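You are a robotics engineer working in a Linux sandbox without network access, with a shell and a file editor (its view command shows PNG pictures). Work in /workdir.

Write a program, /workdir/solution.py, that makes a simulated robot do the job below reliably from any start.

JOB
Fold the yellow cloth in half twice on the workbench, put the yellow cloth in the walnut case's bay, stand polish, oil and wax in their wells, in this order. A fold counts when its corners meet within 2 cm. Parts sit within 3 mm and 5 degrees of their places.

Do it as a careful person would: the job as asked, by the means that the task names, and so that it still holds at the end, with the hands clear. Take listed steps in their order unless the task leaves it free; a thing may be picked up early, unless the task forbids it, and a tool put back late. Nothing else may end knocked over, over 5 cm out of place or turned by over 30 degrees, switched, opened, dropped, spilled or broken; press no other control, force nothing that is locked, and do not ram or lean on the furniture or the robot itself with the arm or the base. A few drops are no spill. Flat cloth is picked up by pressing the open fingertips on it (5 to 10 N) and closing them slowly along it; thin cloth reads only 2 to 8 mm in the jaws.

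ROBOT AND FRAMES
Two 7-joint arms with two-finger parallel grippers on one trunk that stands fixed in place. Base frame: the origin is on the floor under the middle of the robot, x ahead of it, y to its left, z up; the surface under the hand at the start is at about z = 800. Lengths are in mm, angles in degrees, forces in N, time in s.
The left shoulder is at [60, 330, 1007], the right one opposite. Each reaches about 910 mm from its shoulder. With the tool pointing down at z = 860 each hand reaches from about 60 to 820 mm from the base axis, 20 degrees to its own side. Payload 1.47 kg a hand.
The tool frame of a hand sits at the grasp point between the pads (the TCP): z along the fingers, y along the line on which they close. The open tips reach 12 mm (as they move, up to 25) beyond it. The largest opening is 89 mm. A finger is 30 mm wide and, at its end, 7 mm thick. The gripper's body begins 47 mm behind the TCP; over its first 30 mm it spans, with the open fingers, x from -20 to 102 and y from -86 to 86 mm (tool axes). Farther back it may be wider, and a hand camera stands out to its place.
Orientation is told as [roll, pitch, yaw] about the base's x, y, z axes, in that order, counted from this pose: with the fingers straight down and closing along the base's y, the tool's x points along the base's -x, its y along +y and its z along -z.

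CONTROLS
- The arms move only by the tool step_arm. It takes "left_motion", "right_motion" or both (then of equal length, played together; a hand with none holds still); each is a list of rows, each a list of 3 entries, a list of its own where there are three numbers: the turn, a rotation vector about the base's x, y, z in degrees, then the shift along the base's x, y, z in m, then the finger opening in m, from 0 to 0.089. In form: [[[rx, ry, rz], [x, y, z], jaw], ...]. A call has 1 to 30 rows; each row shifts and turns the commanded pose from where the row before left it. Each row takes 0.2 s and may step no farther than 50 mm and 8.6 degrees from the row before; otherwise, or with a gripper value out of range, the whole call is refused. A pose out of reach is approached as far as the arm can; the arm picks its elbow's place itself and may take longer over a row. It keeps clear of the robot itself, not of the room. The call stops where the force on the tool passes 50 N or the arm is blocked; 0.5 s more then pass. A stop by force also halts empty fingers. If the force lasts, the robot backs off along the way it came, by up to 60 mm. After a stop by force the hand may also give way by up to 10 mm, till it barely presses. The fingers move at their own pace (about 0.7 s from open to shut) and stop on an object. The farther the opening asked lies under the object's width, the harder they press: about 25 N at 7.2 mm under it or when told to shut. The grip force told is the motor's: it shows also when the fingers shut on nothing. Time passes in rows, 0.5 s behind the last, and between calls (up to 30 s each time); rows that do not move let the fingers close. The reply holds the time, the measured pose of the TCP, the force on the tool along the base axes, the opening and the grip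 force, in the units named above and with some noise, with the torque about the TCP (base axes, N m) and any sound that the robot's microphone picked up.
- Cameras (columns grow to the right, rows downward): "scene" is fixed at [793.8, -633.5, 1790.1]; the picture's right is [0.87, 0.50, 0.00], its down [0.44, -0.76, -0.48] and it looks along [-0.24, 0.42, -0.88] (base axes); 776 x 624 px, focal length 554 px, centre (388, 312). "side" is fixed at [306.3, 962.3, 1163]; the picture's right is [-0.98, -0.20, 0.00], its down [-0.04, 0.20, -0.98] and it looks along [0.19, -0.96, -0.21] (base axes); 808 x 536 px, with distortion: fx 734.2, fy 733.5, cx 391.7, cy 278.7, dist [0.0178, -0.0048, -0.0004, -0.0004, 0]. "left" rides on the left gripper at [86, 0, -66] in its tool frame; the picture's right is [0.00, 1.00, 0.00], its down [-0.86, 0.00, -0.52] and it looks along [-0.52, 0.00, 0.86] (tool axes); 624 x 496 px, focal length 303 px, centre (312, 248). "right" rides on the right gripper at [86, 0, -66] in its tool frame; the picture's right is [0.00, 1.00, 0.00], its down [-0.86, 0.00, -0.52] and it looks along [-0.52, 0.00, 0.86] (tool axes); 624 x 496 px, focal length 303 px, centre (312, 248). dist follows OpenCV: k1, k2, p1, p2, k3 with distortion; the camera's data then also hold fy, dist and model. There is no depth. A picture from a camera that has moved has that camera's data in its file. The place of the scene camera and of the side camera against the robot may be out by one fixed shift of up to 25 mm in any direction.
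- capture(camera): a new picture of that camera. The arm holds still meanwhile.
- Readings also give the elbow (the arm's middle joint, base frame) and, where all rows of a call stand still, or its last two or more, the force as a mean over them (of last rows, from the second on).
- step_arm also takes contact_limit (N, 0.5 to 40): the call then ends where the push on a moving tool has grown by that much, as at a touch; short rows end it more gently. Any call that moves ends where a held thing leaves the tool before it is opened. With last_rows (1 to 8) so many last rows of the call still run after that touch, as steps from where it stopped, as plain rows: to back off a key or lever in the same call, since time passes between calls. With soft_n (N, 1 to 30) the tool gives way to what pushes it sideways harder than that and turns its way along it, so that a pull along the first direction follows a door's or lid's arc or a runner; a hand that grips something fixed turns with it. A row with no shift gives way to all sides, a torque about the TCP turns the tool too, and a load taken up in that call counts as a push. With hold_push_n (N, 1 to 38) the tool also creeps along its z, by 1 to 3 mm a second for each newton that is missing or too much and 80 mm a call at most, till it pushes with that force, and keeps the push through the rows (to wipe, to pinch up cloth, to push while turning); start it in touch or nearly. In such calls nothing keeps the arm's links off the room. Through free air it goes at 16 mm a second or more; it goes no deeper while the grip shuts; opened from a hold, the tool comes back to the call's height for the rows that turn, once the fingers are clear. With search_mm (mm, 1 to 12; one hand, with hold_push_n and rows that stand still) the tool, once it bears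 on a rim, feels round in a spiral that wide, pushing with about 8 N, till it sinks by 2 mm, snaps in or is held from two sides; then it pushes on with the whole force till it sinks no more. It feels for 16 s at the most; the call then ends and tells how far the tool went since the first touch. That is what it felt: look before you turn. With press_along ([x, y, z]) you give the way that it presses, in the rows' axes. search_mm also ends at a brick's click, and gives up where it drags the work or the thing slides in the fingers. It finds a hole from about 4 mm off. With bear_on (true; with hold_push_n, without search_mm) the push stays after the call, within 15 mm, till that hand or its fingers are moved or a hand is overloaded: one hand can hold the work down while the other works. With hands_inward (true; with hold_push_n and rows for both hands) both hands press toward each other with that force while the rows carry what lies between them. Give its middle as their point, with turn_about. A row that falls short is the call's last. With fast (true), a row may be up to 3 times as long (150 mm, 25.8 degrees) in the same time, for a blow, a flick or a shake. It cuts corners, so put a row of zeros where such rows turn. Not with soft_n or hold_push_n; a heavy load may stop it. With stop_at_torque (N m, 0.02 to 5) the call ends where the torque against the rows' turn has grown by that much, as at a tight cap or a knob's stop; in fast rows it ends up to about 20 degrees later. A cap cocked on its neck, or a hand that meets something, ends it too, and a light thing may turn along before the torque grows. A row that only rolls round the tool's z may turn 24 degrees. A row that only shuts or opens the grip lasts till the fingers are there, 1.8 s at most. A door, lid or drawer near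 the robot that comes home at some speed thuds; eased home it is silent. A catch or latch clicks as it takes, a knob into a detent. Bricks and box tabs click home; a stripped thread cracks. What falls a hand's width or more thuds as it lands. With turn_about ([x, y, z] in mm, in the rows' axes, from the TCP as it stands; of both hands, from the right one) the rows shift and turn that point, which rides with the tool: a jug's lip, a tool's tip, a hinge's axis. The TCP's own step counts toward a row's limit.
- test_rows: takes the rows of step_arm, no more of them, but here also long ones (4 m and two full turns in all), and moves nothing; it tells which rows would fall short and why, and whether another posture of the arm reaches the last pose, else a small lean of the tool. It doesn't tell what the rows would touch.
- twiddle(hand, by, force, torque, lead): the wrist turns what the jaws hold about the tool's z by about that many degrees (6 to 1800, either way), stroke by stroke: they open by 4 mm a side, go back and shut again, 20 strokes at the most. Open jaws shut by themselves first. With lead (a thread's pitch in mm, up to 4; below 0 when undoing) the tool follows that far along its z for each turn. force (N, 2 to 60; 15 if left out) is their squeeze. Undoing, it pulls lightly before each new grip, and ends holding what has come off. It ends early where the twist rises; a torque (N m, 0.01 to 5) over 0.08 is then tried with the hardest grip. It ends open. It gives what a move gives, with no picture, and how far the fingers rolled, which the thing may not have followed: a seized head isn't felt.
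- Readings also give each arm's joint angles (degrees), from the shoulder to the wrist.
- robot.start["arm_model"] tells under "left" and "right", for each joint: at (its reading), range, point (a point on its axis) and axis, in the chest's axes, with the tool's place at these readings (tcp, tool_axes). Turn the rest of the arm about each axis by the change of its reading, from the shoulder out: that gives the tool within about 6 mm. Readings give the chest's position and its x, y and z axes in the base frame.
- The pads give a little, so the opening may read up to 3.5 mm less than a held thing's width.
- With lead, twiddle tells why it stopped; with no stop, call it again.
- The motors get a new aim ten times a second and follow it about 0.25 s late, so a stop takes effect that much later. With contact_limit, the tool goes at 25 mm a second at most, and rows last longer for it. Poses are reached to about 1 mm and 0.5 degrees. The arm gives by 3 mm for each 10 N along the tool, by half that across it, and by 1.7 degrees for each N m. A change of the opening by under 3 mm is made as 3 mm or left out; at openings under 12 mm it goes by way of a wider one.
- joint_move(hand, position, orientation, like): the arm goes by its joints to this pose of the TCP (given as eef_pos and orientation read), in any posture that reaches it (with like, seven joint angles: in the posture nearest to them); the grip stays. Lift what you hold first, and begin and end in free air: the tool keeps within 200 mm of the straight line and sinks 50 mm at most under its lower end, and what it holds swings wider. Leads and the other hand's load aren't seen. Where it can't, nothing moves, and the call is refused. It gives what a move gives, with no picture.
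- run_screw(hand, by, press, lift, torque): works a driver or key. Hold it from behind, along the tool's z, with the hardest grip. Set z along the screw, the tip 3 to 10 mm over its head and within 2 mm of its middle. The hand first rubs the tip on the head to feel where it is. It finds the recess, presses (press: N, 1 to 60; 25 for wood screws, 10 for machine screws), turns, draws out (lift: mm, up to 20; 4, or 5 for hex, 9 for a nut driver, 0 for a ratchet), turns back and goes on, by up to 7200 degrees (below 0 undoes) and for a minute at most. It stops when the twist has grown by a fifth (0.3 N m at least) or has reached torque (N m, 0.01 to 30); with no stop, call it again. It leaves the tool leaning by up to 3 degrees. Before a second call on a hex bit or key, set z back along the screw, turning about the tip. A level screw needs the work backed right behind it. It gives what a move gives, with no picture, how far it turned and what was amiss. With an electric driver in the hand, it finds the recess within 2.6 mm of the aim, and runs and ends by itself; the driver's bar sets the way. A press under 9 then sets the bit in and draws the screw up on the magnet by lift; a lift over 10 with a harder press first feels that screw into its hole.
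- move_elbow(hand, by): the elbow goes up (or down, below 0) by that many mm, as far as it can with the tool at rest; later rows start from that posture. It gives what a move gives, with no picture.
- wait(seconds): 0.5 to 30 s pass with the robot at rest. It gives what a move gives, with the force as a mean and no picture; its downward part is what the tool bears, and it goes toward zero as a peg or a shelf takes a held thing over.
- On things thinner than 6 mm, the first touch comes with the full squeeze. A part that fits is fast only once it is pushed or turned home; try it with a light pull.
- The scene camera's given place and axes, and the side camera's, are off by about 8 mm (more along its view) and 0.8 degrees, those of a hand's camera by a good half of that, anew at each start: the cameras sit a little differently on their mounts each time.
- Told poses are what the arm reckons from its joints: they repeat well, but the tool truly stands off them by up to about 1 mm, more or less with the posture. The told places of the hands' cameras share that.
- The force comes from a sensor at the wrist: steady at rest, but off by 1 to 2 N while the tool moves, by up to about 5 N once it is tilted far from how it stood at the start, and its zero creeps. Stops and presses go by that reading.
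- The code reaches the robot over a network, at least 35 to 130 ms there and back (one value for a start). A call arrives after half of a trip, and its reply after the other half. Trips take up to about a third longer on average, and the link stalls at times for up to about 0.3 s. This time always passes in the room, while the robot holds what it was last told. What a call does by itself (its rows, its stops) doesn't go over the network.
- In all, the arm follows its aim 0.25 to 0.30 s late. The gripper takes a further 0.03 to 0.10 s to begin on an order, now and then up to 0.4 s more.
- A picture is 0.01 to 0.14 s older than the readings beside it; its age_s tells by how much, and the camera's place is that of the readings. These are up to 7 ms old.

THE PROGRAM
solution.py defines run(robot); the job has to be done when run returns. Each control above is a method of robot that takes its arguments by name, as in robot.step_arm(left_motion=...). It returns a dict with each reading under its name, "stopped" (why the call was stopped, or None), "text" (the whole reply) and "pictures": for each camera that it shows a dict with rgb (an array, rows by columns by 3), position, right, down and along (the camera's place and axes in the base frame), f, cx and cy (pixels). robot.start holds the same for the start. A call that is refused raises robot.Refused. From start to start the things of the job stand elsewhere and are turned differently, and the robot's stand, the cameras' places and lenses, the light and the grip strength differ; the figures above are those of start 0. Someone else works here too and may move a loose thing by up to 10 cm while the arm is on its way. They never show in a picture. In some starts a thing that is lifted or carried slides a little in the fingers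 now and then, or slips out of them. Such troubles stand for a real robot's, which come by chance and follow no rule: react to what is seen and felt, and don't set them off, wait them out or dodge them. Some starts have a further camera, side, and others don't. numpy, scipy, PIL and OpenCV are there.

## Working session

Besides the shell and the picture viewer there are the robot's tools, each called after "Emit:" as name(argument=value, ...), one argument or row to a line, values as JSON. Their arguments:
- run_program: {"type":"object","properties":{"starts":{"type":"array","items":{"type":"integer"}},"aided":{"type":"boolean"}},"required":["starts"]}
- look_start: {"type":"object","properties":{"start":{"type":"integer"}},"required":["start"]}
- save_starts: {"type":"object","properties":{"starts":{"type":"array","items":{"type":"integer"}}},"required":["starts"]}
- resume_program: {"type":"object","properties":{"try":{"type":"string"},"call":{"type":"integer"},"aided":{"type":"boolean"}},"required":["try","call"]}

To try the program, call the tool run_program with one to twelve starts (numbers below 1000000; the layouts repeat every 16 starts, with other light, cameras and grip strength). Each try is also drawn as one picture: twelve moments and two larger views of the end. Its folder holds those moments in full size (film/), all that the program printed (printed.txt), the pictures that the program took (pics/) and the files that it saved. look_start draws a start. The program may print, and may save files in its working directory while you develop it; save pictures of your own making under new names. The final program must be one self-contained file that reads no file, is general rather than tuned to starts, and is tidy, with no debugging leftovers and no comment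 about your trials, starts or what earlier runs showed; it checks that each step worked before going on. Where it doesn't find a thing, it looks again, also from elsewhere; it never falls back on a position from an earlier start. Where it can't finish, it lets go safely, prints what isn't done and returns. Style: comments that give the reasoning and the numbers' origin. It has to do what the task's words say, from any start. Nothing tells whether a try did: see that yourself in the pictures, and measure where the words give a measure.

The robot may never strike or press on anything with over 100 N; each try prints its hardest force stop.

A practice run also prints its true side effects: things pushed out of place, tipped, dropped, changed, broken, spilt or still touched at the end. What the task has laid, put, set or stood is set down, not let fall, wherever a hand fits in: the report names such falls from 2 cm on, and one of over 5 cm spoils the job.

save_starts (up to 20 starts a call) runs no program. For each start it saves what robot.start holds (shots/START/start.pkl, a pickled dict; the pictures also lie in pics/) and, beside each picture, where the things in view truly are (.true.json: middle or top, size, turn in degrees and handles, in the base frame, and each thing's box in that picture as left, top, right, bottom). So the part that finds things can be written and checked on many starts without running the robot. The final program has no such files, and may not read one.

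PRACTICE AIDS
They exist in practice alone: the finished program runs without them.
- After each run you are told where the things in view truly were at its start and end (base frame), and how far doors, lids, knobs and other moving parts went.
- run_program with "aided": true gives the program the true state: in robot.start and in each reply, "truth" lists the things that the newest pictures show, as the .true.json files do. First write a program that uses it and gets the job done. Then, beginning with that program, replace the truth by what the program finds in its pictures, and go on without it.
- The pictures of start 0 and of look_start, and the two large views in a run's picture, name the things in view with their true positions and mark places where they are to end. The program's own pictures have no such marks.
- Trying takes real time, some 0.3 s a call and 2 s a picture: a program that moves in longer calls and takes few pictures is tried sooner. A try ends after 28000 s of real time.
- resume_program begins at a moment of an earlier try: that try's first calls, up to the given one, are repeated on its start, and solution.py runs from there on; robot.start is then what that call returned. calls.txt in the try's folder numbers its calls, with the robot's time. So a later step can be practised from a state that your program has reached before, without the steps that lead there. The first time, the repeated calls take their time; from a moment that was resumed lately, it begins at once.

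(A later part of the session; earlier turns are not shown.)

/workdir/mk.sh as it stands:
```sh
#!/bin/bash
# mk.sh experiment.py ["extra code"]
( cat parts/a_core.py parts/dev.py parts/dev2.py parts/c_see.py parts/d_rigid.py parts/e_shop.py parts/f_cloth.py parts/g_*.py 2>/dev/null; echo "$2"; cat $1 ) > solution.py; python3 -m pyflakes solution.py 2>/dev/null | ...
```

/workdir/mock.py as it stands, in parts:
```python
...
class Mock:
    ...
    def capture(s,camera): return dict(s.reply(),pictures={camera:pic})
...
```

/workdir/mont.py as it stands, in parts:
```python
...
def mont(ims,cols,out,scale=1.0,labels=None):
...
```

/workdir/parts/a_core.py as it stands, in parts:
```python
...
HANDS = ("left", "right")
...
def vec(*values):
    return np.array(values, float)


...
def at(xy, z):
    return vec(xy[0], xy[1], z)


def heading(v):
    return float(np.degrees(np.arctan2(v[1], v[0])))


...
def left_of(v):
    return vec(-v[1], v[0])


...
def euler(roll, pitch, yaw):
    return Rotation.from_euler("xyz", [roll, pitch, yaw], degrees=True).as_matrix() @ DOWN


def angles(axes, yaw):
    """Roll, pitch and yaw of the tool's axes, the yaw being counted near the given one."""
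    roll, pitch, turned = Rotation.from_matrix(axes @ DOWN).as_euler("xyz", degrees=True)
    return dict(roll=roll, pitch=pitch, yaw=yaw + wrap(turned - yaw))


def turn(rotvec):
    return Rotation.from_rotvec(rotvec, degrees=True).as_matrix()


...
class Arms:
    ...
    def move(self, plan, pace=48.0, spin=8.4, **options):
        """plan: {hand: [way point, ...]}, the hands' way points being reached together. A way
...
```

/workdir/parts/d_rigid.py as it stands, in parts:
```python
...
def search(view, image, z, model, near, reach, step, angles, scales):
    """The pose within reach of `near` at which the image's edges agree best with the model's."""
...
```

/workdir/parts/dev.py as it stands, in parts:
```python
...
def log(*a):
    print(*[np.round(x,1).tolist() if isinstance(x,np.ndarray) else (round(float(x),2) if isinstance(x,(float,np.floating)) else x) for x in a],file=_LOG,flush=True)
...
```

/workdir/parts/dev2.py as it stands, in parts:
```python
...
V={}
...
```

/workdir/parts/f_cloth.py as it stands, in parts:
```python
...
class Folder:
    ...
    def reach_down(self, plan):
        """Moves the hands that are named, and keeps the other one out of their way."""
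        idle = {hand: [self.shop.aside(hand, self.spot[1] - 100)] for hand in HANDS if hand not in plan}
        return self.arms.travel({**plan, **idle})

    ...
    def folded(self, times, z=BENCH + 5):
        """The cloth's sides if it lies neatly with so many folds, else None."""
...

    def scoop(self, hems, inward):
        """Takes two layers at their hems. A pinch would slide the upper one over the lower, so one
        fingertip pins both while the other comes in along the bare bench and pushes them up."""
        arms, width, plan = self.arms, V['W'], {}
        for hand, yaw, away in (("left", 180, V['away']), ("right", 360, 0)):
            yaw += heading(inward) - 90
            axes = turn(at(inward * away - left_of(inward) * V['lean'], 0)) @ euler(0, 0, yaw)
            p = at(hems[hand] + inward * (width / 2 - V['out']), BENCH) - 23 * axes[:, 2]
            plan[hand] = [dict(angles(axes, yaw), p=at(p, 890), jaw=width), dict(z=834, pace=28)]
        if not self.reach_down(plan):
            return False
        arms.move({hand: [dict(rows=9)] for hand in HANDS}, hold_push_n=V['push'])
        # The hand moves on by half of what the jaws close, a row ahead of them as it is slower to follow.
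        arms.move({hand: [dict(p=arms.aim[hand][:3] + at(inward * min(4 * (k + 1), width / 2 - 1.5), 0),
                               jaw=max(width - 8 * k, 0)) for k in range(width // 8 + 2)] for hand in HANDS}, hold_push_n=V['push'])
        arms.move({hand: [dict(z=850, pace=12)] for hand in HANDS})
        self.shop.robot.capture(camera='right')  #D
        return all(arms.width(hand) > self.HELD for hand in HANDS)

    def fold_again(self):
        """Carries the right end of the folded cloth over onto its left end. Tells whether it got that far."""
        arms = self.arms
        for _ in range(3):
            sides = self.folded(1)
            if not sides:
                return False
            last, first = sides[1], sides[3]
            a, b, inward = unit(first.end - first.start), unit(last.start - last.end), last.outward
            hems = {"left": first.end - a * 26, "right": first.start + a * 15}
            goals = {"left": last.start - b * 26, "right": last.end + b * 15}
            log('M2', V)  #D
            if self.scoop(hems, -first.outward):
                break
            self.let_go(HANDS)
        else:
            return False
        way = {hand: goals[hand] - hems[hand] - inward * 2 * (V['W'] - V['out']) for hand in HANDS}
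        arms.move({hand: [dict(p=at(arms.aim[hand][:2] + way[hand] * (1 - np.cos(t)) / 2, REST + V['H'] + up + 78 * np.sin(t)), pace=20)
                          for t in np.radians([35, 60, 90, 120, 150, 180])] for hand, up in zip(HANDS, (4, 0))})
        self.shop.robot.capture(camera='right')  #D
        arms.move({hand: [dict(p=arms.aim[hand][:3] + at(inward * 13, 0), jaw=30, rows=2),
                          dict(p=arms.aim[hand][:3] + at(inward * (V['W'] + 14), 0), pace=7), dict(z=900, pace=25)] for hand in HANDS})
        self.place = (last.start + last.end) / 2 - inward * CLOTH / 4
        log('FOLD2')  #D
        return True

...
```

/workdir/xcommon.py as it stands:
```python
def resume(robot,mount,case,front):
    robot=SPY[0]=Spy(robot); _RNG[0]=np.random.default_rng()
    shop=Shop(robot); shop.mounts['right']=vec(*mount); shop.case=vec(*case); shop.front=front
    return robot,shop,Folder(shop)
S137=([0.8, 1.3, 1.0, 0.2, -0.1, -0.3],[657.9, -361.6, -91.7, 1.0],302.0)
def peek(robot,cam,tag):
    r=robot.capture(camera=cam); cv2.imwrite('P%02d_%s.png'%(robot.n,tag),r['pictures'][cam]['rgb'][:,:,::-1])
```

```bash
cd /workdir && python3 an5.py 030; ls runs/030_start153 runs/030_start153/pics | head -80; cat mont.py
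```

```text
148: 19 24 T !force 48 T e !force 101s 101 TUG 101 M1@163 g3/7 M2 w4.0/2.4 z1,28 MAX133 AGAIN 26 e 41 T !force 57 T 57 T !force 74 T 74H 96H 101s 101 M1@449 e g14/9 M2 w1.9/2.4 z1,26 !force MAX190 CARRY MAX188 REJ[111,115,161,120][4,19,1,33][1,22,24,0]24
     TAKEOUT 14 e 28 T !force 51 UNF
149: 17 34 T !force 63 T e !force 93s 98H 99s 100H 100s 101 M1@227 g14/3 M2 w2.4/1.9 z8,40 MAX128 REJ[128,146,158,145][26,16,2,0][1,1,21,2]2
     AGAIN e 25 34 T e !force e e 33 T !force 56 T !force 97s 99 TUG 99 M1@451 g9/19 REJ[288,147,297,138][3,3,3,1][1,1,7,11]-1
     50 T !force 52 T !force 48 T !force 68 T !force 96 UNF
150: 19 28 T 26 T !force 56 T !force 100s 100 TUG 101 M1@173 g7/3 M2 w3.5/4.5 z25,29 MAX21 AGAIN 25 e 31 T !force 31 T !force e 64 T !force 94s 97H 100s 100H 93H 100s 100 M1@520 g12/8 M2 w2.9/2.9 z13,26 e MAX52 REJ[125,146,135,144][1,13,1,1][1,3,6,0]-1
     23 e 25 34 UNF
151: 21 66 T !force 102s 102H 102s 102 M1@154 g6/1 M2 w2.4/8.2 z2,29 MAX170 AGAIN e 25 T 25 25 e 42 T e e !force 79 T e 79 T !force e e 95s 96H e 96H e 102s e 102 M1@481 g8/2 M2 w2.0/2.7 z27,34 e e MAX38 REJ[152,147,159,145][10,12,4,1][2,18,10,0]3
     e 26 e 41 T 41 T 39 T e !force 47 UNF
152: 22 49 T !force 66 T e !force e e 102s 102 TUG 102 M1@158 g2/4 M2 w3.2/4.1 z25,30 MAX17 AGAIN 25 e 38 T !force e 44 T 43 T !force 40 T !force 88H 88H 99s 101H 92H 102s 102 M1@512 g4/9 M2 w2.0/3.2 z28,36 MAX24 CARRY MAX18 REJ[117,159,153,114][22,6,1,20][0,17,11,5]-23
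     TAKEOUT 17 e 17 UNF
153: 18 26 T e !force 68 T !force 98s 99H 101s 100H 102s 103 TUG 103 M1@253 g5/3 M2 w3.1/3.1 z28,29 MAX12 CARRY MAX13 REJ[114,178,112,104][15,3,11,21][3,7,28,12]-21
     TAKEOUT 14 27 26 52 T 52 T !force 70 T !force 99s 100 TUG 100 M1@551 e g6/10 M2 w2.9/2.9 z32,43 MAX49 CARRY MAX15 REJ[112,160,149,118][20,2,5,11][3,16,9,5]-28
     TAKEOUT 23 UNF
154: 19 22 T 24 T !force 42 T !force e 37 T !force 38 T !force e 36 T !slip 35 T !force 60 T 57 T !force 78 T !force 96s 97H 97s 97H 95H 102s 102 M1@499 e g8/5 M2 w2.4/2.4 z29,30 MAX24 CARRY MAX24 REJ[102,139,168,135][22,9,3,22][4,10,11,8]-7
     TAKEOUT 17 38 UNF
155: 23 32 T !force 42 T !force 53 T !force 96s 98 M1@168 e g3/3 M2 w1.9/1.9 z1,29 g5/193 REJ[158,150,140,144][4,1,0,13][16,6,2,1]0
     AGAIN 26 T 26 e 49 T !force 83 T 82 T 84 T 85 T !force 87 T !slip 86 T !force 95H 94H 91H 96H 102s 102 M1@563 e g5/20 M2 w2.4/1.9 z1,27 MAX139 CARRY MAX113 REJ[124,138,152,141][3,11,1,11][2,5,23,3]-1
     TAKEOUT 43 UNF
156: 17 40 T !force e 54 T !force e 88 T !force 91H 101 M1@194 e g3/6 M2 w3.2/3.2 z27,28 MAX10 AGAIN 25 e 50 T !force 75 T !force e 100s 100H 88H 102s 102 M1@435 e g4/6 M2 w3.2/2.9 z25,29 MAX16 CARRY MAX15 REJ[111,166,111,101][23,1,15,17][0,9,16,14]-18
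     TAKEOUT 21 e 39 T !force 88H 101s 101 M1@672 e e g6/11 M2 w2.3/2.9 z26,40 MAX22 CARRY MAX17 REJ[121,163,61,122][24,3,20,12][2,13,8,0]-24
     TAKEOUT 14 UNF
157: 18 33 T e !force 47 T !force 86 T !force e 97H 91H 101s 101H 101H 99H 99H 102H 102H 100H 99H !slip 100H 94H 98H 95H 92H 81 UNF
158: e 19 39 T !force 51 T 47 T !force e 74 T !force 81H e 100s 100H 101s 102H 102 M1@308 e g3/7 M2 w3.6/2.4 z1,26 MAX15 CARRY MAX14 REJ[111,148,155,127][25,2,1,22][4,6,5,10]-16
     TAKEOUT 22 T 23 e 33 T !force 80 T !force 100s 100H 96H 102 M1@634 e g8/17 REJ[294,145,302,142][1,1,2,0][7,2,3,11]0
     51 UNF
159: e 19 35 T !force 50 T !force 85 T !force 95H 98s 100H e e 100s 100 M1@265 g12/5 M2 w2.1/2.8 z8,38 MAX58 CARRY MAX35 REJ[118,154,155,117][18,4,2,20][3,14,11,8]-19
     TAKEOUT 19 60 T 60 T !force 77 T 72 T !force 91H 88H 83 T !force 88H 96s 96 UNF
runs/030_start153:
L00.png
L01.png
L02.png
L03.png
L04.png
L05.png
L06.png
L07.png
L08.png
L09.png
L10.png
L11.png
L12.png
L13.png
L14.png
L15.png
L16.png
L17.png
L18.png
L19.png
L20.png
L21.png
L22.png
L23.png
L24.png
L25.png
L26.png
L27.png
L28.png
L29.png
calls.txt
film
film.png
log.txt
pics
printed.txt
solution.py

runs/030_start153/pics:
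000_left.json
000_left.png
000_right.json
000_right.png
000_scene.json
000_scene.png
000_side.json
000_side.png
004_right.json
004_right.png
006_right.json
006_right.png
009_right.json
009_right.png
011_right.json
011_right.png
014_left.json
014_left.png
028_right.json
028_right.png
049_right.json
049_right.png
051_right.json
051_right.png
071_right.json
071_right.png
081_right.json
081_right.png
098_right.json
098_right.png
107_right.json
107_right.png
123_right.json
123_right.png
132_right.json
132_right.png
139_right.json
139_right.png
150_right.json
150_right.png
import sys,cv2,numpy as np
def mont(ims,cols,out,scale=1.0,labels=None):
    h=max(i.shape[0] for i in ims); w=max(i.shape[1] for i in ims)
    rows=(len(ims)+cols-1)//cols
    M=np.zeros((rows*h,cols*w,3),np.uint8)
    for k,i in enumerate(ims):
        if i.ndim==2: i=cv2.cvtColor(i,cv2.COLOR_GRAY2BGR)
        i=i.copy()
        if labels: cv2.putText(i,str(labels[k]),(5,22),0,0.7,(255,255,255),2)
        M[k//cols*h:k//cols*h+i.shape[0],k%cols*w:k%cols*w+i.shape[1]]=i
    if scale!=1: M=cv2.resize(M,None,fx=scale,fy=scale,interpolation=cv2.INTER_AREA if scale<1 else cv2.INTER_CUBIC)
    cv2.imwrite(out,M)
if __name__=='__main__':
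    out=sys.argv[1]; cols=int(sys.argv[2]); sc=float(sys.argv[3]); fs=sys.argv[4:]
    mont([cv2.imread(f) for f in fs],cols,out,sc,[f.split('/')[-1][:-4] for f in fs])
```

```bash
cd /workdir && cat > lab.py <<'E'
import sys,glob,re,cv2,numpy as np,mont
def shots(d):
    """list of (file, preceding tags, following lines)"""
    L=open(d+'/log.txt').read().split('\n'); out=[]; k=0; tag=''; cap=None
    for i,l in enumerate(L):
        if ' cap ' in l: cap=l
        if l.startswith(('FOLD1','FOLD2','STOWED','CARRY','TAKEOUT','AGAIN','REJECT','ROUND','SMOOTHING','TUG')): tag=l.split()[0]
        if l.startswith('  dist'):
            out.append((d+'/L%02d.png'%k,tag,L[i+1],cap)); k+=1; tag=''
    return out
if __name__=='__main__':
    run,tags,cols,sc=sys.argv[1],sys.argv[2].split(','),int(sys.argv[3]),float(sys.argv[4]); crop=int(sys.argv[5])
    ims=[];lab=[]
    for d in sorted(glob.glob(f'runs/{run}_*')):
        if len(sys.argv)>6 and d.split('start')[1] not in sys.argv[6:]: continue
        for f,tag,nxt,cap in shots(d):
            if tag in tags:
                im=cv2.imread(f); ims.append(im[crop:431-crop,crop:431-crop]); lab.append(d[-3:]+'.'+f[-6:-4]+tag[0])
    mont.mont(ims,cols,'v/a.png',sc,lab)
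E
python3 lab.py 030 FOLD2,STOWED 5 1.0 80 152 153 154 156 158 159
```

```text
(no output)
```

View /workdir/v/a.png

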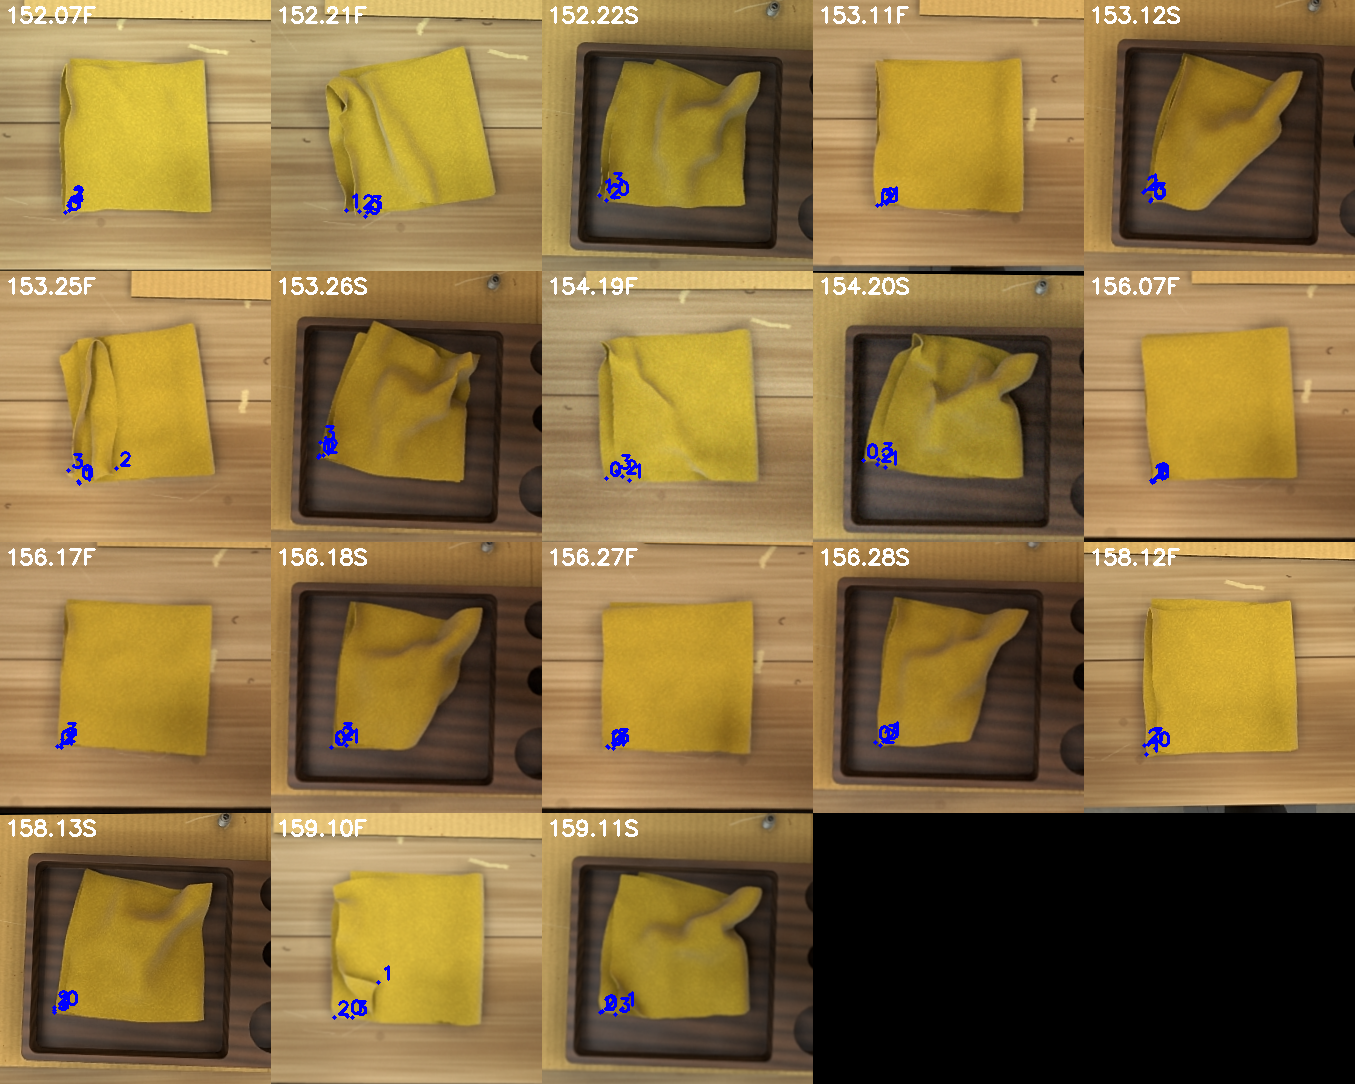

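```bash
cd /workdir && cat > an6.py <<'E'
import sys,glob,re,ast,numpy as np,cv2,mont
run=sys.argv[1]; ims=[];lab=[]
def corners(l): return np.array(ast.literal_eval(re.search(r'\[\[.*\]\]',l).group(0)))
for d in sorted(glob.glob(f'runs/{run}_*')):
    L=open(d+'/log.txt').read().split('\n')
    for i,l in enumerate(L):
        if l.startswith('M2'):
            before=[x for x in L[:i] if ' cap ' in x][-1]
            j=next(k for k in range(i,len(L)) if ' cap ' in L[k])
            B,A=corners(before),corners(L[j])
            idx=np.argsort(B[:,1])[:2]; idx=idx[np.argsort(B[idx,2])]
            mv=[x for x in L[i:j] if ' t=' in x]
            r=re.findall(r'r\[([^\]]*)\] \[([^\]]*)\] F\[([^\]]*)\] w([\d.]+)',' '.join(mv[-3:]))
            p=np.array(eval(r[0][0]))
            n=int(re.match(r'#(\d+)',before).group(1))
            print(d[-3:],'call',n,'lo',(B[idx[0]]-[p[0],p[1],800]).round().astype(int),'up',(B[idx[1]]-[p[0],p[1],800]).round().astype(int),'->',(A[idx]-[p[0],p[1],800]).round().astype(int).tolist(),'z',p[2],eval(r[1][0])[2],'F',r[0][2],'w',r[-1][3],'p',p[:2].round())
            m=int(re.match(r'#(\d+)',L[j]).group(1)); im=cv2.imread(d+'/pics/%03d_right.png'%m)
            if im is not None: ims.append(im[170:450,140:480]); lab.append('%s.%d %s'%(d[-3:],m,'ok' if A[idx,2].min()>820 else 'MISS'))
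mont.mont(ims,5,'v/a.png',0.85,lab)
E
python3 an6.py 030; grep -c . runs/030_start153/calls.txt; grep -oE "t=[0-9.]+\([0-9]+s\)" runs/029*/log.txt | head -20 | tr '\n' ' '
```

```text
148 call 79 lo [-15  -9   1] up [-16 -16   2] -> [[-8, -5, 1], [-17, 23, 28]] z 824.6 825.6 F -2.1, -1.1, 6.2 w 2.4 p [332. -92.]
148 call 193 lo [-12 -16   1] up [-16  -7   1] -> [[-10, 23, 26], [4, -2, 1]] z 824.5 825.6 F -2.2, -2.0, 5.9 w 2.4 p [336. -97.]
149 call 112 lo [-12 -14   1] up [-14 -15   4] -> [[2, -13, 8], [3, 23, 40]] z 825.4 827.1 F -1.8, -1.8, 6.6 w 1.9 p [ 329. -130.]
150 call 84 lo [-13 -16   1] up [-11 -14   3] -> [[-11, 24, 25], [-11, 24, 29]] z 824.8 825.8 F -1.7, -1.1, 6.0 w 4.5 p [ 330. -120.]
150 call 226 lo [-8 -8  1] up [-12 -16   2] -> [[18, 12, 13], [-6, 25, 26]] z 824.7 826.0 F -1.8, -1.2, 4.6 w 2.9 p [ 328. -124.]
151 call 75 lo [-13 -18   1] up [-12 -17   2] -> [[-1, -12, 2], [-5, 21, 29]] z 824.9 825.9 F -1.5, -2.2, 4.9 w 8.2 p [ 332. -128.]
151 call 213 lo [-13 -19   1] up [-13 -17   1] -> [[-7, 23, 34], [-9, 24, 27]] z 825.0 825.8 F -0.8, -1.3, 2.7 w 2.7 p [ 331. -130.]
152 call 78 lo [-16 -20   1] up [-17 -17   4] -> [[-15, 23, 25], [-18, 22, 30]] z 825.0 825.9 F -0.9, -1.3, 4.6 w 4.1 p [ 284. -129.]
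152 call 228 lo [-12 -20   1] up [-11 -16   9] -> [[-5, 23, 28], [-6, 23, 36]] z 825.0 826.2 F -1.1, -2.1, 5.9 w 3.2 p [ 278. -128.]
153 call 120 lo [-10 -18   3] up [-11 -15   4] -> [[-8, 24, 29], [-7, 23, 28]] z 825.0 826.1 F -1.7, -1.2, 5.6 w 3.1 p [ 376. -134.]
153 call 249 lo [-10 -17   3] up [ -9 -11  11] -> [[-7, 23, 32], [5, 22, 43]] z 825.2 826.2 F 1.1, -1.2, 3.3 w 2.9 p [ 375. -130.]
154 call 226 lo [-10 -16   1] up [ -8 -11   1] -> [[-7, 24, 30], [-6, 24, 29]] z 824.7 826.1 F -2.0, -1.4, 6.3 w 2.4 p [ 277. -135.]
155 call 85 lo [ -8 -17   1] up [-11 -17   2] -> [[-6, 15, 1], [-10, 23, 29]] z 824.8 825.7 F -0.5, -2.0, 4.4 w 1.9 p [ 326. -113.]
155 call 252 lo [-12 -16   1] up [ 2 -1  2] -> [[0, -11, 1], [1, 24, 27]] z 824.9 826.4 F -1.2, -1.2, 4.8 w 1.9 p [ 325. -118.]
156 call 92 lo [-11 -18   2] up [-13 -12   3] -> [[-13, 24, 27], [-13, 22, 28]] z 825.0 826.0 F -2.0, -2.0, 6.3 w 3.2 p [ 276. -134.]
156 call 199 lo [-13 -18   1] up [ -8 -15   3] -> [[-8, 23, 25], [-1, 23, 29]] z 824.8 826.3 F -1.3, -1.4, 5.5 w 2.9 p [ 271. -128.]
156 call 297 lo [ -7 -17   1] up [-8 -6  2] -> [[-9, 24, 26], [0, 23, 40]] z 824.9 825.9 F -1.3, -1.7, 5.8 w 2.9 p [ 275. -136.]
158 call 143 lo [ -9 -18   1] up [-14 -12   1] -> [[-3, -5, 1], [-16, 23, 26]] z 824.9 826.1 F -1.4, -1.6, 6.0 w 2.4 p [ 328. -133.]
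159 call 121 lo [-12 -16   1] up [-12 -11   1] -> [[-5, 23, 38], [8, 14, 8]] z 825.2 826.1 F -1.2, -1.7, 6.7 w 2.8 p [ 277. -132.]
288
t=254.1(4s) t=256.1(5s) [ WARN:0@0.010] global loadsave.cpp:275 findDecoder imread_('runs/030_start148/pics/084_right.png'): can't open/read file: check file path/integrity
[ WARN:0@0.011] global loadsave.cpp:275 findDecoder imread_('runs/030_start148/pics/198_right.png'): can't open/read file: check file path/integrity
[ WARN:0@0.011] global loadsave.cpp:275 findDecoder imread_('runs/030_start149/pics/117_right.png'): can't open/read file: check file path/integrity
[ WARN:0@0.012] global loadsave.cpp:275 findDecoder imread_('runs/030_start150/pics/089_right.png'): can't open/read file: check file path/integrity
[ WARN:0@0.012] global loadsave.cpp:275 findDecoder imread_('runs/030_start150/pics/231_right.png'): can't open/read file: check file path/integrity
[ WARN:0@0.013] global loadsave.cpp:275 findDecoder imread_('runs/030_start151/pics/080_right.png'): can't open/read file: check file path/integrity
[ WARN:0@0.022] global loadsave.cpp:275 findDecoder imread_('runs/030_start152/pics/083_right.png'): can't open/read file: check file path/integrity
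[ WARN:0@0.023] global loadsave.cpp:275 findDecoder imread_('runs/030_start152/pics/233_right.png'): can't open/read file: check file path/integrity
[ WARN:0@0.023] global loadsave.cpp:275 findDecoder imread_('runs/030_start153/pics/125_right.png'): can't open/read file: check file path/integrity
[ WARN:0@0.023] global loadsave.cpp:275 findDecoder imread_('runs/030_start153/pics/254_right.png'): can't open/read file: check file path/integrity
[ WARN:0@0.024] global loadsave.cpp:275 findDecoder imread_('runs/030_start154/pics/231_right.png'): can't open/read file: check file path/integrity
[ WARN:0@0.024] global loadsave.cpp:275 findDecoder imread_('runs/030_start155/pics/090_right.png'): can't open/read file: check file path/integrity
[ WARN:0@0.025] global loadsave.cpp:275 findDecoder imread_('runs/030_start155/pics/257_right.png'): can't open/read file: check file path/integrity
[ WARN:0@0.025] global loadsave.cpp:275 findDecoder imread_('runs/030_start156/pics/097_right.png'): can't open/read file: check file path/integrity
[ WARN:0@0.034] global loadsave.cpp:275 findDecoder imread_('runs/030_start156/pics/302_right.png'): can't open/read file: check file path/integrity
[ WARN:0@0.036] global loadsave.cpp:275 findDecoder imread_('runs/030_start158/pics/148_right.png'): can't open/read file: check file path/integrity
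[ WARN:0@0.036] global loadsave.cpp:275 findDecoder imread_('runs/030_start159/pics/126_right.png'): can't open/read file: check file path/integrity
```

View /workdir/v/a.png

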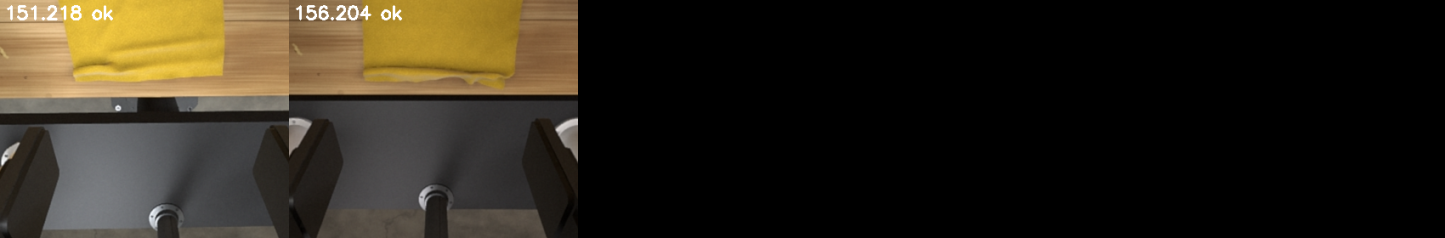

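```bash
cd /workdir && head -14 runs/030_start148/calls.txt | cut -c1-150; echo; grep -n "capture" runs/030_start148/calls.txt | cut -c1-80| head -14; grep -o "^#[0-9]* cap" runs/030_start148/log.txt | head -14 | tr '\n' ' '; ls runs/030_start148/pics/*.png | xargs -n1 basename | tr '\n' ' '; grep -A9 "^M2" runs/030_start148/log.txt | head -12 | cut -c1-260
```

```text
1 2.0 s step_arm
2 7.9 s step_arm
3 8.0 s capture
4 11.7 s step_arm
5 11.8 s capture
6 17.2 s step_arm
7 17.4 s capture
8 20.7 s step_arm
9 20.8 s capture
10 26.2 s step_arm
11 26.4 s capture
12 29.5 s step_arm
13 31.3 s step_arm
14 33.2 s step_arm

3:3 8.0 s capture
5:5 11.8 s capture
7:7 17.4 s capture
9:9 20.8 s capture
11:11 26.4 s capture
24:24 60.4 s capture
39:39 92.9 s capture
55:55 132.2 s capture
63:63 150.6 s capture
69:69 163.7 s capture
79:79 193.2 s capture
84:84 210.4 s capture
86:86 215.5 s capture
89:89 223.8 s capture
#3 cap #5 cap #7 cap #9 cap #11 cap #24 cap #39 cap #55 cap #63 cap #69 cap #79 cap #84 cap #86 cap #89 cap 000_left.png 000_right.png 000_scene.png 000_side.png 004_right.png 006_right.png 009_right.png 011_right.png 014_left.png 032_right.png 052_right.png 073_right.png 083_right.png 091_right.png 103_right.png 110_right.png 112_right.png 116_right.png 118_right.png 131_right.png 148_right.png 157_right.png 174_right.png 183_right.png 197_right.png 212_right.png 221_right.png 233_right.png 238_right.png 241_right.png 244_right.png 247_right.png 249_right.png 260_right.png 262_right.png 264_right.png 275_right.png 277_left.png 289_right.png 305_right.png M2 {'until': 620, 'again': 300, 'W': 48, 'out': 8, 'H': 10, 'away': 25, 'lean': 4, 'push': 6}
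#80 t=199.5(6s) l[447.2, -88.8, 834.0] [-4, -25, -178] F[0.6, 0.1, -0.6] w48.4 g0| r[331.3, -92.5, 834.3] [4, 0, 1] F[-0.3, -0.1, 0.0] w47.2 g0| 
#81 t=202.0(8s) l[444.7, -89.1, 828.3] [-4, -24, -178] F[2.3, -0.4, 5.3] w48.8 g1| r[331.8, -91.7, 824.6] [4, 0, 1] F[-2.1, -1.1, 6.2] w48.0 g1| 
#82 t=209.1(44s) l[442.6, -68.6, 829.0] [-4, -24, -178] F[0.8, -2.4, 6.0] w4.0 g14| r[331.6, -68.5, 825.6] [4, 0, 1] F[-0.8, -1.3, 6.9] w2.4 g6| 
#83 t=210.3(8s) l[441.9, -65.3, 848.7] [-4, -25, -178] F[0.3, 0.3, -0.8] w4.0 g14| r[330.6, -70.0, 851.3] [4, 0, 1] F[0.3, 0.1, -0.9] w2.4 g6| 
#84 cap right [[320, 191, 804], [318, 187, 805], [315, -69, 828], [324, -97, 801]] 0.45 843.0
#85 t=215.3(27s) l[434.3, 144.2, 839.3] [-4, -25, -178] F[0.3, 0.3, -0.6] w4.0 g14| r[325.1, 145.3, 836.2] [4, 0, 1] F[-0.1, 0.3, -0.6] w2.4 g6| 
#86 cap right [[321, 190, 804], [319, 188, 804], [308, 146, 814], [387, 68, 808]] 0.27 828.0
#87 t=218.6(14s) l[436.1, 206.5, 900.5] [-4, -25, -178] F[0.3, -0.1, -0.6] w29.5 g0| r[325.7, 206.9, 901.8] [4, 0, 1] F[0.1, -0.1, -1.1] w30.4 g0| 
FOLD2
--
M2 {'until': 620, 'again': 300, 'W': 48, 'out': 8, 'H': 10, 'away': 25, 'lean': 4, 'push': 6}
```

```bash
cd /workdir && python3 - <<'E'
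s=open('an6.py').read()
s=s.replace("im=cv2.imread(d+'/pics/%03d_right.png'%m)","im=cv2.imread(sorted(f for f in glob.glob(d+'/pics/*.png') if '/000_' not in f)[sum(' cap ' in x for x in L[:j])])")
s=s.replace("im[170:450,140:480]","im[215:435,190:450]").replace("0.85,lab","1.1,lab")
open('an6.py','w').write(s)
E
python3 an6.py 030 >/dev/null
```

```text
(no output)
```

View /workdir/v/a.png

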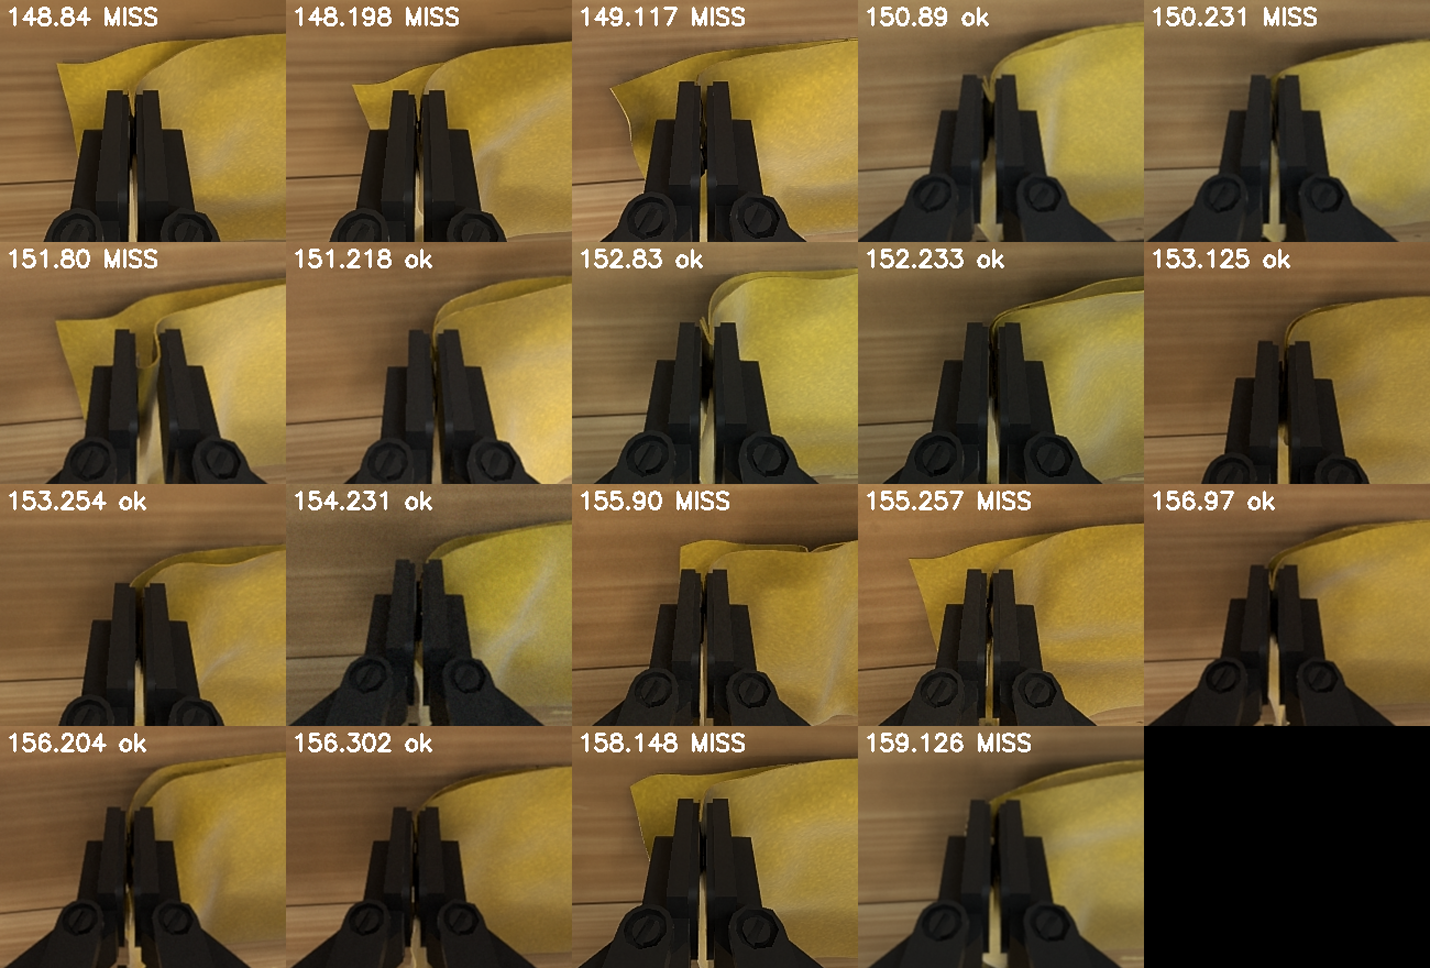

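```bash
cd /workdir && cp parts/f_cloth.py old/f_cloth_030.py && python3 - <<'E'
s=open('parts/f_cloth.py').read()
a=s.index('    def scoop('); b=s.index('    def fold_again(')
s=s[:a]+'''    def scoop(self, hems, inward):
        """Takes two layers at their hems. A pinch would slide the upper one over the lower, so one
        fingertip pins both while the other comes in along the bare bench and pushes them up."""
        arms, width = self.arms, V['W']

        def pose(hand, jaw, lean, z):
            yaw, away = (180, V['away']) if hand == "left" else (360, 0)
            yaw += heading(inward) - 90
            axes = turn(at(inward * away - left_of(inward) * lean, 0)) @ euler(0, 0, yaw)
            middle = hems[hand] + inward * (width - V['out'] - jaw / 2)
            return dict(angles(axes, yaw), p=at(middle - 23 * axes[:2, 2], z), jaw=jaw)

        if not self.reach_down({hand: [pose(hand, width, V['lean'], 890), dict(z=834, pace=28)] for hand in HANDS}):
            return False
        arms.move({hand: [dict(rows=9)] for hand in HANDS}, hold_push_n=V['push'])
        # The hand moves on by half of what the jaws close, a row ahead of them as it is slower to follow.
        arms.move({hand: [dict(pose(hand, max(width - 8 * (k + 1), 3), min(V['lean'] + V['more'] * k, V['most']), arms.aim[hand][2]),
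                               jaw=max(width - 8 * k, 0)) for k in range(width // 8 + 2)] for hand in HANDS}, hold_push_n=V['push'])
        arms.move({hand: [dict(z=850, pace=12)] for hand in HANDS})
        self.shop.robot.capture(camera='right')  #D
        return all(arms.width(hand) > self.HELD for hand in HANDS)

'''+s[b:]
open('parts/f_cloth.py','w').write(s)
E
cat > rs.py <<'E'
import sys,re,glob,subprocess
# rs.py RUN START exp.py "V overrides"
L=open(glob.glob(f'runs/{sys.argv[1]}_start{sys.argv[2]}')[0]+'/log.txt').read()
m=re.search(r'survey \d (\[.*?\]) (\[.*?\]) ([\d.]+)',L)
extra=open('xcommon.py').read()+'\nS=(%s,%s,%s)\nV.update(until=9999,again=0,W=48,out=8,H=10,away=25,lean=4,push=6,more=0,most=30)\nV.update(%s)\n'%(*m.groups(),sys.argv[4] if len(sys.argv)>4 else '')
subprocess.run(['./mk.sh',sys.argv[3],extra])
E
cat > x6.py <<'E'
def run(robot):
    robot,shop,f=resume(robot,*S)
    f.place=vec(S[2]+100,20)
    f.fold_again(); f.folded(2)
E
python3 rs.py 030 151 x6.py "more=1.2"
```

```text
(no output)
```

Emit:
resume_program(
  try="030_start151",
  call=75,
  aided=true,
)

```text
start 151: the program ran to its end; ended at 209 s after 13 calls; force stops 0; side effects: none; picture: runs/031_start151/film.png
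truly, at the start (base frame, mm): yellow cloth middle [602.0, 224.0, 819.0], its own corners [[644.0, 247.0, 801.0], [580.0, 339.0, 801.0], [634.0, 304.0, 816.0], [589.0, 79.0, 804.0]], 26% lying open; workbench top [510.0, -80.0, 802.0], turned -90.0 degrees; walnut case's bay top [617.0, -268.0, 812.0], turned -91.0 degrees; walnut case middle [617.0, -308.0, 818.0], turned -91.0 degrees; guitar polish bottle middle [687.0, -504.0, 854.0], turned -87.0 degrees; fretboard oil bottle middle [612.0, -503.0, 846.0], turned -84.0 degrees; fret wax tin middle [537.0, -502.0, 822.0], turned -91.0 degrees; black neck bolt middle [794.0, 30.0, 840.0], turned -99.0 degrees; left bench drawer middle [472.0, 150.0, 678.0], slid to 0.0 (shut 0.0, open 340.0); mahogany trial block middle [794.0, 30.0, 818.0], turned -99.0 degrees; cardboard sheet middle [679.0, -229.0, 802.0], turned -90.0 degrees
truly, at the end (base frame, mm): yellow cloth middle [394.0, 87.0, 804.0], its own corners [[408.0, 27.0, 811.0], [325.0, 153.0, 801.0], [323.0, 149.0, 802.0], [335.0, 179.0, 806.0]], 26% lying open; workbench top [510.0, -80.0, 802.0], turned -90.0 degrees; walnut case's bay top [617.0, -268.0, 812.0], turned -91.0 degrees; walnut case middle [617.0, -308.0, 818.0], turned -91.0 degrees; guitar polish bottle middle [687.0, -504.0, 854.0], turned -87.0 degrees; fretboard oil bottle middle [612.0, -503.0, 846.0], turned -84.0 degrees; fret wax tin middle [537.0, -502.0, 822.0], turned -91.0 degrees; vise jaw middle [258.0, 530.0, 858.0], slid to 80.0 (shut 0.0, open 90.0); vise handle middle [171.0, 530.0, 840.0], turned to 7200.0 degrees (shut 0.0, open 8100.0); oil bottle cap middle [670.0, 620.0, 943.0], turned -80.0 degrees
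truly, parts that move: left bench drawer slides from 0 (shut) to 340 (open) mm: 0 at the start, 0 to 0 on the way, 0 at the end; vise jaw slides from 0 (shut) to 90 (open) mm: 80 at the start, 80 to 80 on the way, 80 at the end; vise handle turns from 0 (shut) to 8100 (open) degrees: 7200 at the start, 7200 to 7200 on the way, 7200 at the end; right bench drawer slides from 0 (shut) to 340 (open) mm: 0 at the start, 0 to 0 on the way, 0 at the end
```

```bash
cd /workdir; python3 rs.py 030 151 x6.py "lean=7"; ls runs | tail -2
```

```text
030_start159
031_start151
```

Emit:
resume_program(
  try="030_start151",
  call=75,
  aided=true,
)

```text
start 151: the program ran to its end; ended at 216 s after 13 calls; force stops 0; side effects: none; picture: runs/032_start151/film.png
truly, at the start (base frame, mm): yellow cloth middle [602.0, 224.0, 819.0], its own corners [[644.0, 247.0, 801.0], [580.0, 339.0, 801.0], [634.0, 304.0, 816.0], [589.0, 79.0, 804.0]], 26% lying open; workbench top [510.0, -80.0, 802.0], turned -90.0 degrees; walnut case's bay top [617.0, -268.0, 812.0], turned -91.0 degrees; walnut case middle [617.0, -308.0, 818.0], turned -91.0 degrees; guitar polish bottle middle [687.0, -504.0, 854.0], turned -87.0 degrees; fretboard oil bottle middle [612.0, -503.0, 846.0], turned -84.0 degrees; fret wax tin middle [537.0, -502.0, 822.0], turned -91.0 degrees; black neck bolt middle [794.0, 30.0, 840.0], turned -99.0 degrees; left bench drawer middle [472.0, 150.0, 678.0], slid to 0.0 (shut 0.0, open 340.0); mahogany trial block middle [794.0, 30.0, 818.0], turned -99.0 degrees; cardboard sheet middle [679.0, -229.0, 802.0], turned -90.0 degrees
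truly, at the end (base frame, mm): yellow cloth middle [394.0, 84.0, 805.0], its own corners [[394.0, 31.0, 813.0], [327.0, 155.0, 801.0], [326.0, 152.0, 805.0], [330.0, 147.0, 809.0]], 25% lying open; workbench top [510.0, -80.0, 802.0], turned -90.0 degrees; walnut case's bay top [617.0, -268.0, 812.0], turned -91.0 degrees; walnut case middle [617.0, -308.0, 818.0], turned -91.0 degrees; guitar polish bottle middle [687.0, -504.0, 854.0], turned -87.0 degrees; fretboard oil bottle middle [612.0, -503.0, 846.0], turned -84.0 degrees; fret wax tin middle [537.0, -502.0, 822.0], turned -91.0 degrees; vise jaw middle [258.0, 530.0, 858.0], slid to 80.0 (shut 0.0, open 90.0); vise handle middle [171.0, 530.0, 840.0], turned to 7200.0 degrees (shut 0.0, open 8100.0); oil bottle cap middle [670.0, 620.0, 943.0], turned -80.0 degrees
truly, parts that move: left bench drawer slides from 0 (shut) to 340 (open) mm: 0 at the start, 0 to 0 on the way, 0 at the end; vise jaw slides from 0 (shut) to 90 (open) mm: 80 at the start, 80 to 80 on the way, 80 at the end; vise handle turns from 0 (shut) to 8100 (open) degrees: 7200 at the start, 7200 to 7200 on the way, 7200 at the end
```

```bash
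cd /workdir; python3 rs.py 030 151 x6.py "push=14"; ls runs | tail -2
```

```text
031_start151
032_start151
```

Emit:
resume_program(
  try="030_start151",
  call=75,
  aided=true,
)

```text
start 151: the program ran to its end; ended at 215 s after 12 calls; force stops 0; side effects: none; picture: runs/033_start151/film.png
truly, at the start (base frame, mm): yellow cloth middle [602.0, 224.0, 819.0], its own corners [[644.0, 247.0, 801.0], [580.0, 339.0, 801.0], [634.0, 304.0, 816.0], [589.0, 79.0, 804.0]], 26% lying open; workbench top [510.0, -80.0, 802.0], turned -90.0 degrees; walnut case's bay top [617.0, -268.0, 812.0], turned -91.0 degrees; walnut case middle [617.0, -308.0, 818.0], turned -91.0 degrees; guitar polish bottle middle [687.0, -504.0, 854.0], turned -87.0 degrees; fretboard oil bottle middle [612.0, -503.0, 846.0], turned -84.0 degrees; fret wax tin middle [537.0, -502.0, 822.0], turned -91.0 degrees; black neck bolt middle [794.0, 30.0, 840.0], turned -99.0 degrees; left bench drawer middle [472.0, 150.0, 678.0], slid to 0.0 (shut 0.0, open 340.0); mahogany trial block middle [794.0, 30.0, 818.0], turned -99.0 degrees; cardboard sheet middle [679.0, -229.0, 802.0], turned -90.0 degrees
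truly, at the end (base frame, mm): yellow cloth middle [388.0, 83.0, 805.0], its own corners [[333.0, 153.0, 814.0], [322.0, 149.0, 801.0], [321.0, 145.0, 801.0], [335.0, 156.0, 818.0]], 25% lying open; workbench top [510.0, -80.0, 802.0], turned -90.0 degrees; walnut case's bay top [617.0, -268.0, 812.0], turned -91.0 degrees; walnut case middle [617.0, -308.0, 818.0], turned -91.0 degrees; guitar polish bottle middle [687.0, -504.0, 854.0], turned -87.0 degrees; fretboard oil bottle middle [612.0, -503.0, 846.0], turned -84.0 degrees; fret wax tin middle [537.0, -502.0, 822.0], turned -91.0 degrees; vise jaw middle [258.0, 530.0, 858.0], slid to 80.0 (shut 0.0, open 90.0); vise handle middle [171.0, 530.0, 840.0], turned to 7200.0 degrees (shut 0.0, open 8100.0); oil bottle cap middle [670.0, 620.0, 943.0], turned -80.0 degrees
truly, parts that move: left bench drawer slides from 0 (shut) to 340 (open) mm: 0 at the start, 0 to 0 on the way, 0 at the end; vise jaw slides from 0 (shut) to 90 (open) mm: 80 at the start, 80 to 80 on the way, 80 at the end; vise handle turns from 0 (shut) to 8100 (open) degrees: 7200 at the start, 7200 to 7200 on the way, 7200 at the end
```

```bash
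cd /workdir; for r in 031 032 033; do grep -A9 "^M2" runs/$r*/log.txt | grep -E "M2|cap|w4|w[0-9]\." | cut -c1-230; grep -A3 FOLD2 runs/$r*/log.txt | grep -E "cap|dist"; done
```

```text
M2 {'until': 9999, 'again': 0, 'W': 48, 'out': 8, 'H': 10, 'away': 25, 'lean': 4, 'push': 6, 'more': 1.2, 'most': 30}
#3 t=189.0(10s) l[444.8, -132.1, 835.8] [-4, -25, 179] F[0.4, 0.1, -0.9] w47.9 g0| r[333.2, -127.9, 833.8] [4, 0, -2] F[-0.4, 0.3, 0.2] w49.6 g0| 
#4 t=191.4(16s) l[441.3, -132.4, 828.1] [-4, -25, 179] F[1.8, -0.4, 4.6] w48.3 g1| r[334.1, -127.8, 824.6] [3, 0, -2] F[0.0, -1.7, 3.7] w47.6 g2| 
#5 t=193.7(20s) l[440.1, -114.0, 829.8] [-12, -24, -180] F[0.2, -0.8, 5.9] w2.0 g24| r[336.6, -107.2, 828.6] [12, -1, -2] F[2.7, -0.7, 5.8] w2.4 g12| 
#6 t=195.0(10s) l[439.7, -112.3, 848.4] [-12, -24, -180] F[-1.4, 1.0, -1.2] w2.0 g24| r[334.5, -108.8, 850.9] [12, 0, -2] F[1.2, 0.2, -0.3] w2.4 g11| 
#7 cap right [[332, -143, 801], [328, 146, 801], [325, 140, 802], [335, -107, 821]] 0.47 837.0
#8 t=199.4(38s) l[445.1, 100.0, 838.3] [-13, -24, -179] F[-2.3, 0.2, -0.7] w2.0 g23| r[338.4, 102.4, 836.1] [12, 0, -2] F[2.7, 0.2, -0.1] w2.4 g12| 
#9 cap right [[400, -8, 813], [328, 151, 801], [326, 147, 805], [339, 104, 806]] 0.24 826.0
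M2 {'until': 9999, 'again': 0, 'W': 48, 'out': 8, 'H': 10, 'away': 25, 'lean': 7, 'push': 6, 'more': 0, 'most': 30}
#3 t=189.8(11s) l[444.7, -134.4, 835.8] [-8, -25, 179] F[0.7, 0.2, -1.2] w47.9 g0| r[331.4, -130.0, 834.2] [7, 0, -2] F[-0.5, 0.0, 0.0] w49.6 g0| 
#4 t=192.2(12s) l[441.3, -134.9, 829.2] [-7, -24, 179] F[2.7, -1.2, 5.1] w49.0 g1| r[331.8, -129.4, 826.1] [6, 0, -2] F[-2.2, -1.5, 6.4] w47.3 g2| 
#5 t=199.3(64s) l[440.0, -113.1, 829.5] [-7, -25, 179] F[0.0, -1.5, 6.1] w7.5 g4| r[333.1, -105.5, 826.3] [7, 0, -2] F[0.2, 1.1, 4.8] w2.0 g19| 
#6 t=201.2(17s) l[439.6, -110.8, 848.4] [-8, -25, 180] F[0.6, 0.0, -1.2] w2.0 g21| r[332.3, -107.0, 851.5] [7, 0, -2] F[-0.3, 0.2, -0.1] w2.0 g18| 
#7 cap right [[332, -139, 801], [325, 151, 801], [322, 146, 803], [328, -111, 824]] 0.47 840.0
#8 t=206.4(42s) l[445.5, 101.4, 838.8] [-8, -25, 180] F[0.0, 0.3, -0.7] w2.0 g21| r[335.6, 104.7, 836.9] [7, 0, -2] F[0.5, -0.1, 0.8] w2.0 g18| 
#9 cap right [[389, 16, 817], [327, 155, 801], [325, 151, 805], [332, 100, 809]] 0.24 829.0
M2 {'until': 9999, 'again': 0, 'W': 48, 'out': 8, 'H': 10, 'away': 25, 'lean': 4, 'push': 14, 'more': 0, 'most': 30}
#3 t=190.4(12s) l[446.3, -132.3, 835.5] [-4, -25, 179] F[0.9, 0.0, -1.0] w47.9 g0| r[331.2, -127.6, 834.1] [4, 0, -2] F[-0.3, 0.1, -0.1] w49.6 g0| 
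#4 t=192.9(15s) l[441.8, -134.6, 826.8] [-3, -24, 179] F[4.2, -3.0, 12.4] w49.6 g4| r[332.1, -127.6, 824.2] [3, 0, -2] F[-2.6, -4.9, 13.4] w49.0 g5| 
#5 t=199.9(60s) l[438.8, -113.9, 829.0] [-4, -24, 178] F[-1.0, -2.3, 14.9] w3.1 g12| r[334.4, -103.2, 825.8] [4, 0, -2] F[-0.2, -2.4, 15.6] w3.1 g6| 
#6 t=201.2(11s) l[437.4, -108.2, 846.3] [-4, -25, 179] F[-0.6, 0.2, -0.8] w2.0 g9| r[332.1, -104.7, 852.6] [4, 0, -2] F[0.5, -0.1, -0.8] w2.7 g5| 
#7 cap right [[322, -104, 828], [325, 148, 801], [322, 143, 803], [326, -104, 839]] 0.45 853.0
#8 t=205.6(38s) l[441.9, 103.7, 840.1] [-4, -25, 179] F[0.2, 0.1, -0.2] w2.0 g9| r[337.1, 107.6, 836.6] [4, 0, -2] F[0.9, -0.1, 2.6] w3.1 g5| 
#9 cap right [[327, 109, 812], [323, 149, 801], [322, 143, 812], [330, 108, 822]] 0.24 837.0
#12 cap right [[333, 153, 814], [322, 149, 801], [321, 145, 801], [335, 156, 818]] 0.25 824.0
  dist 10:17 20:19 21:4 30:5 31:22 32:24
```

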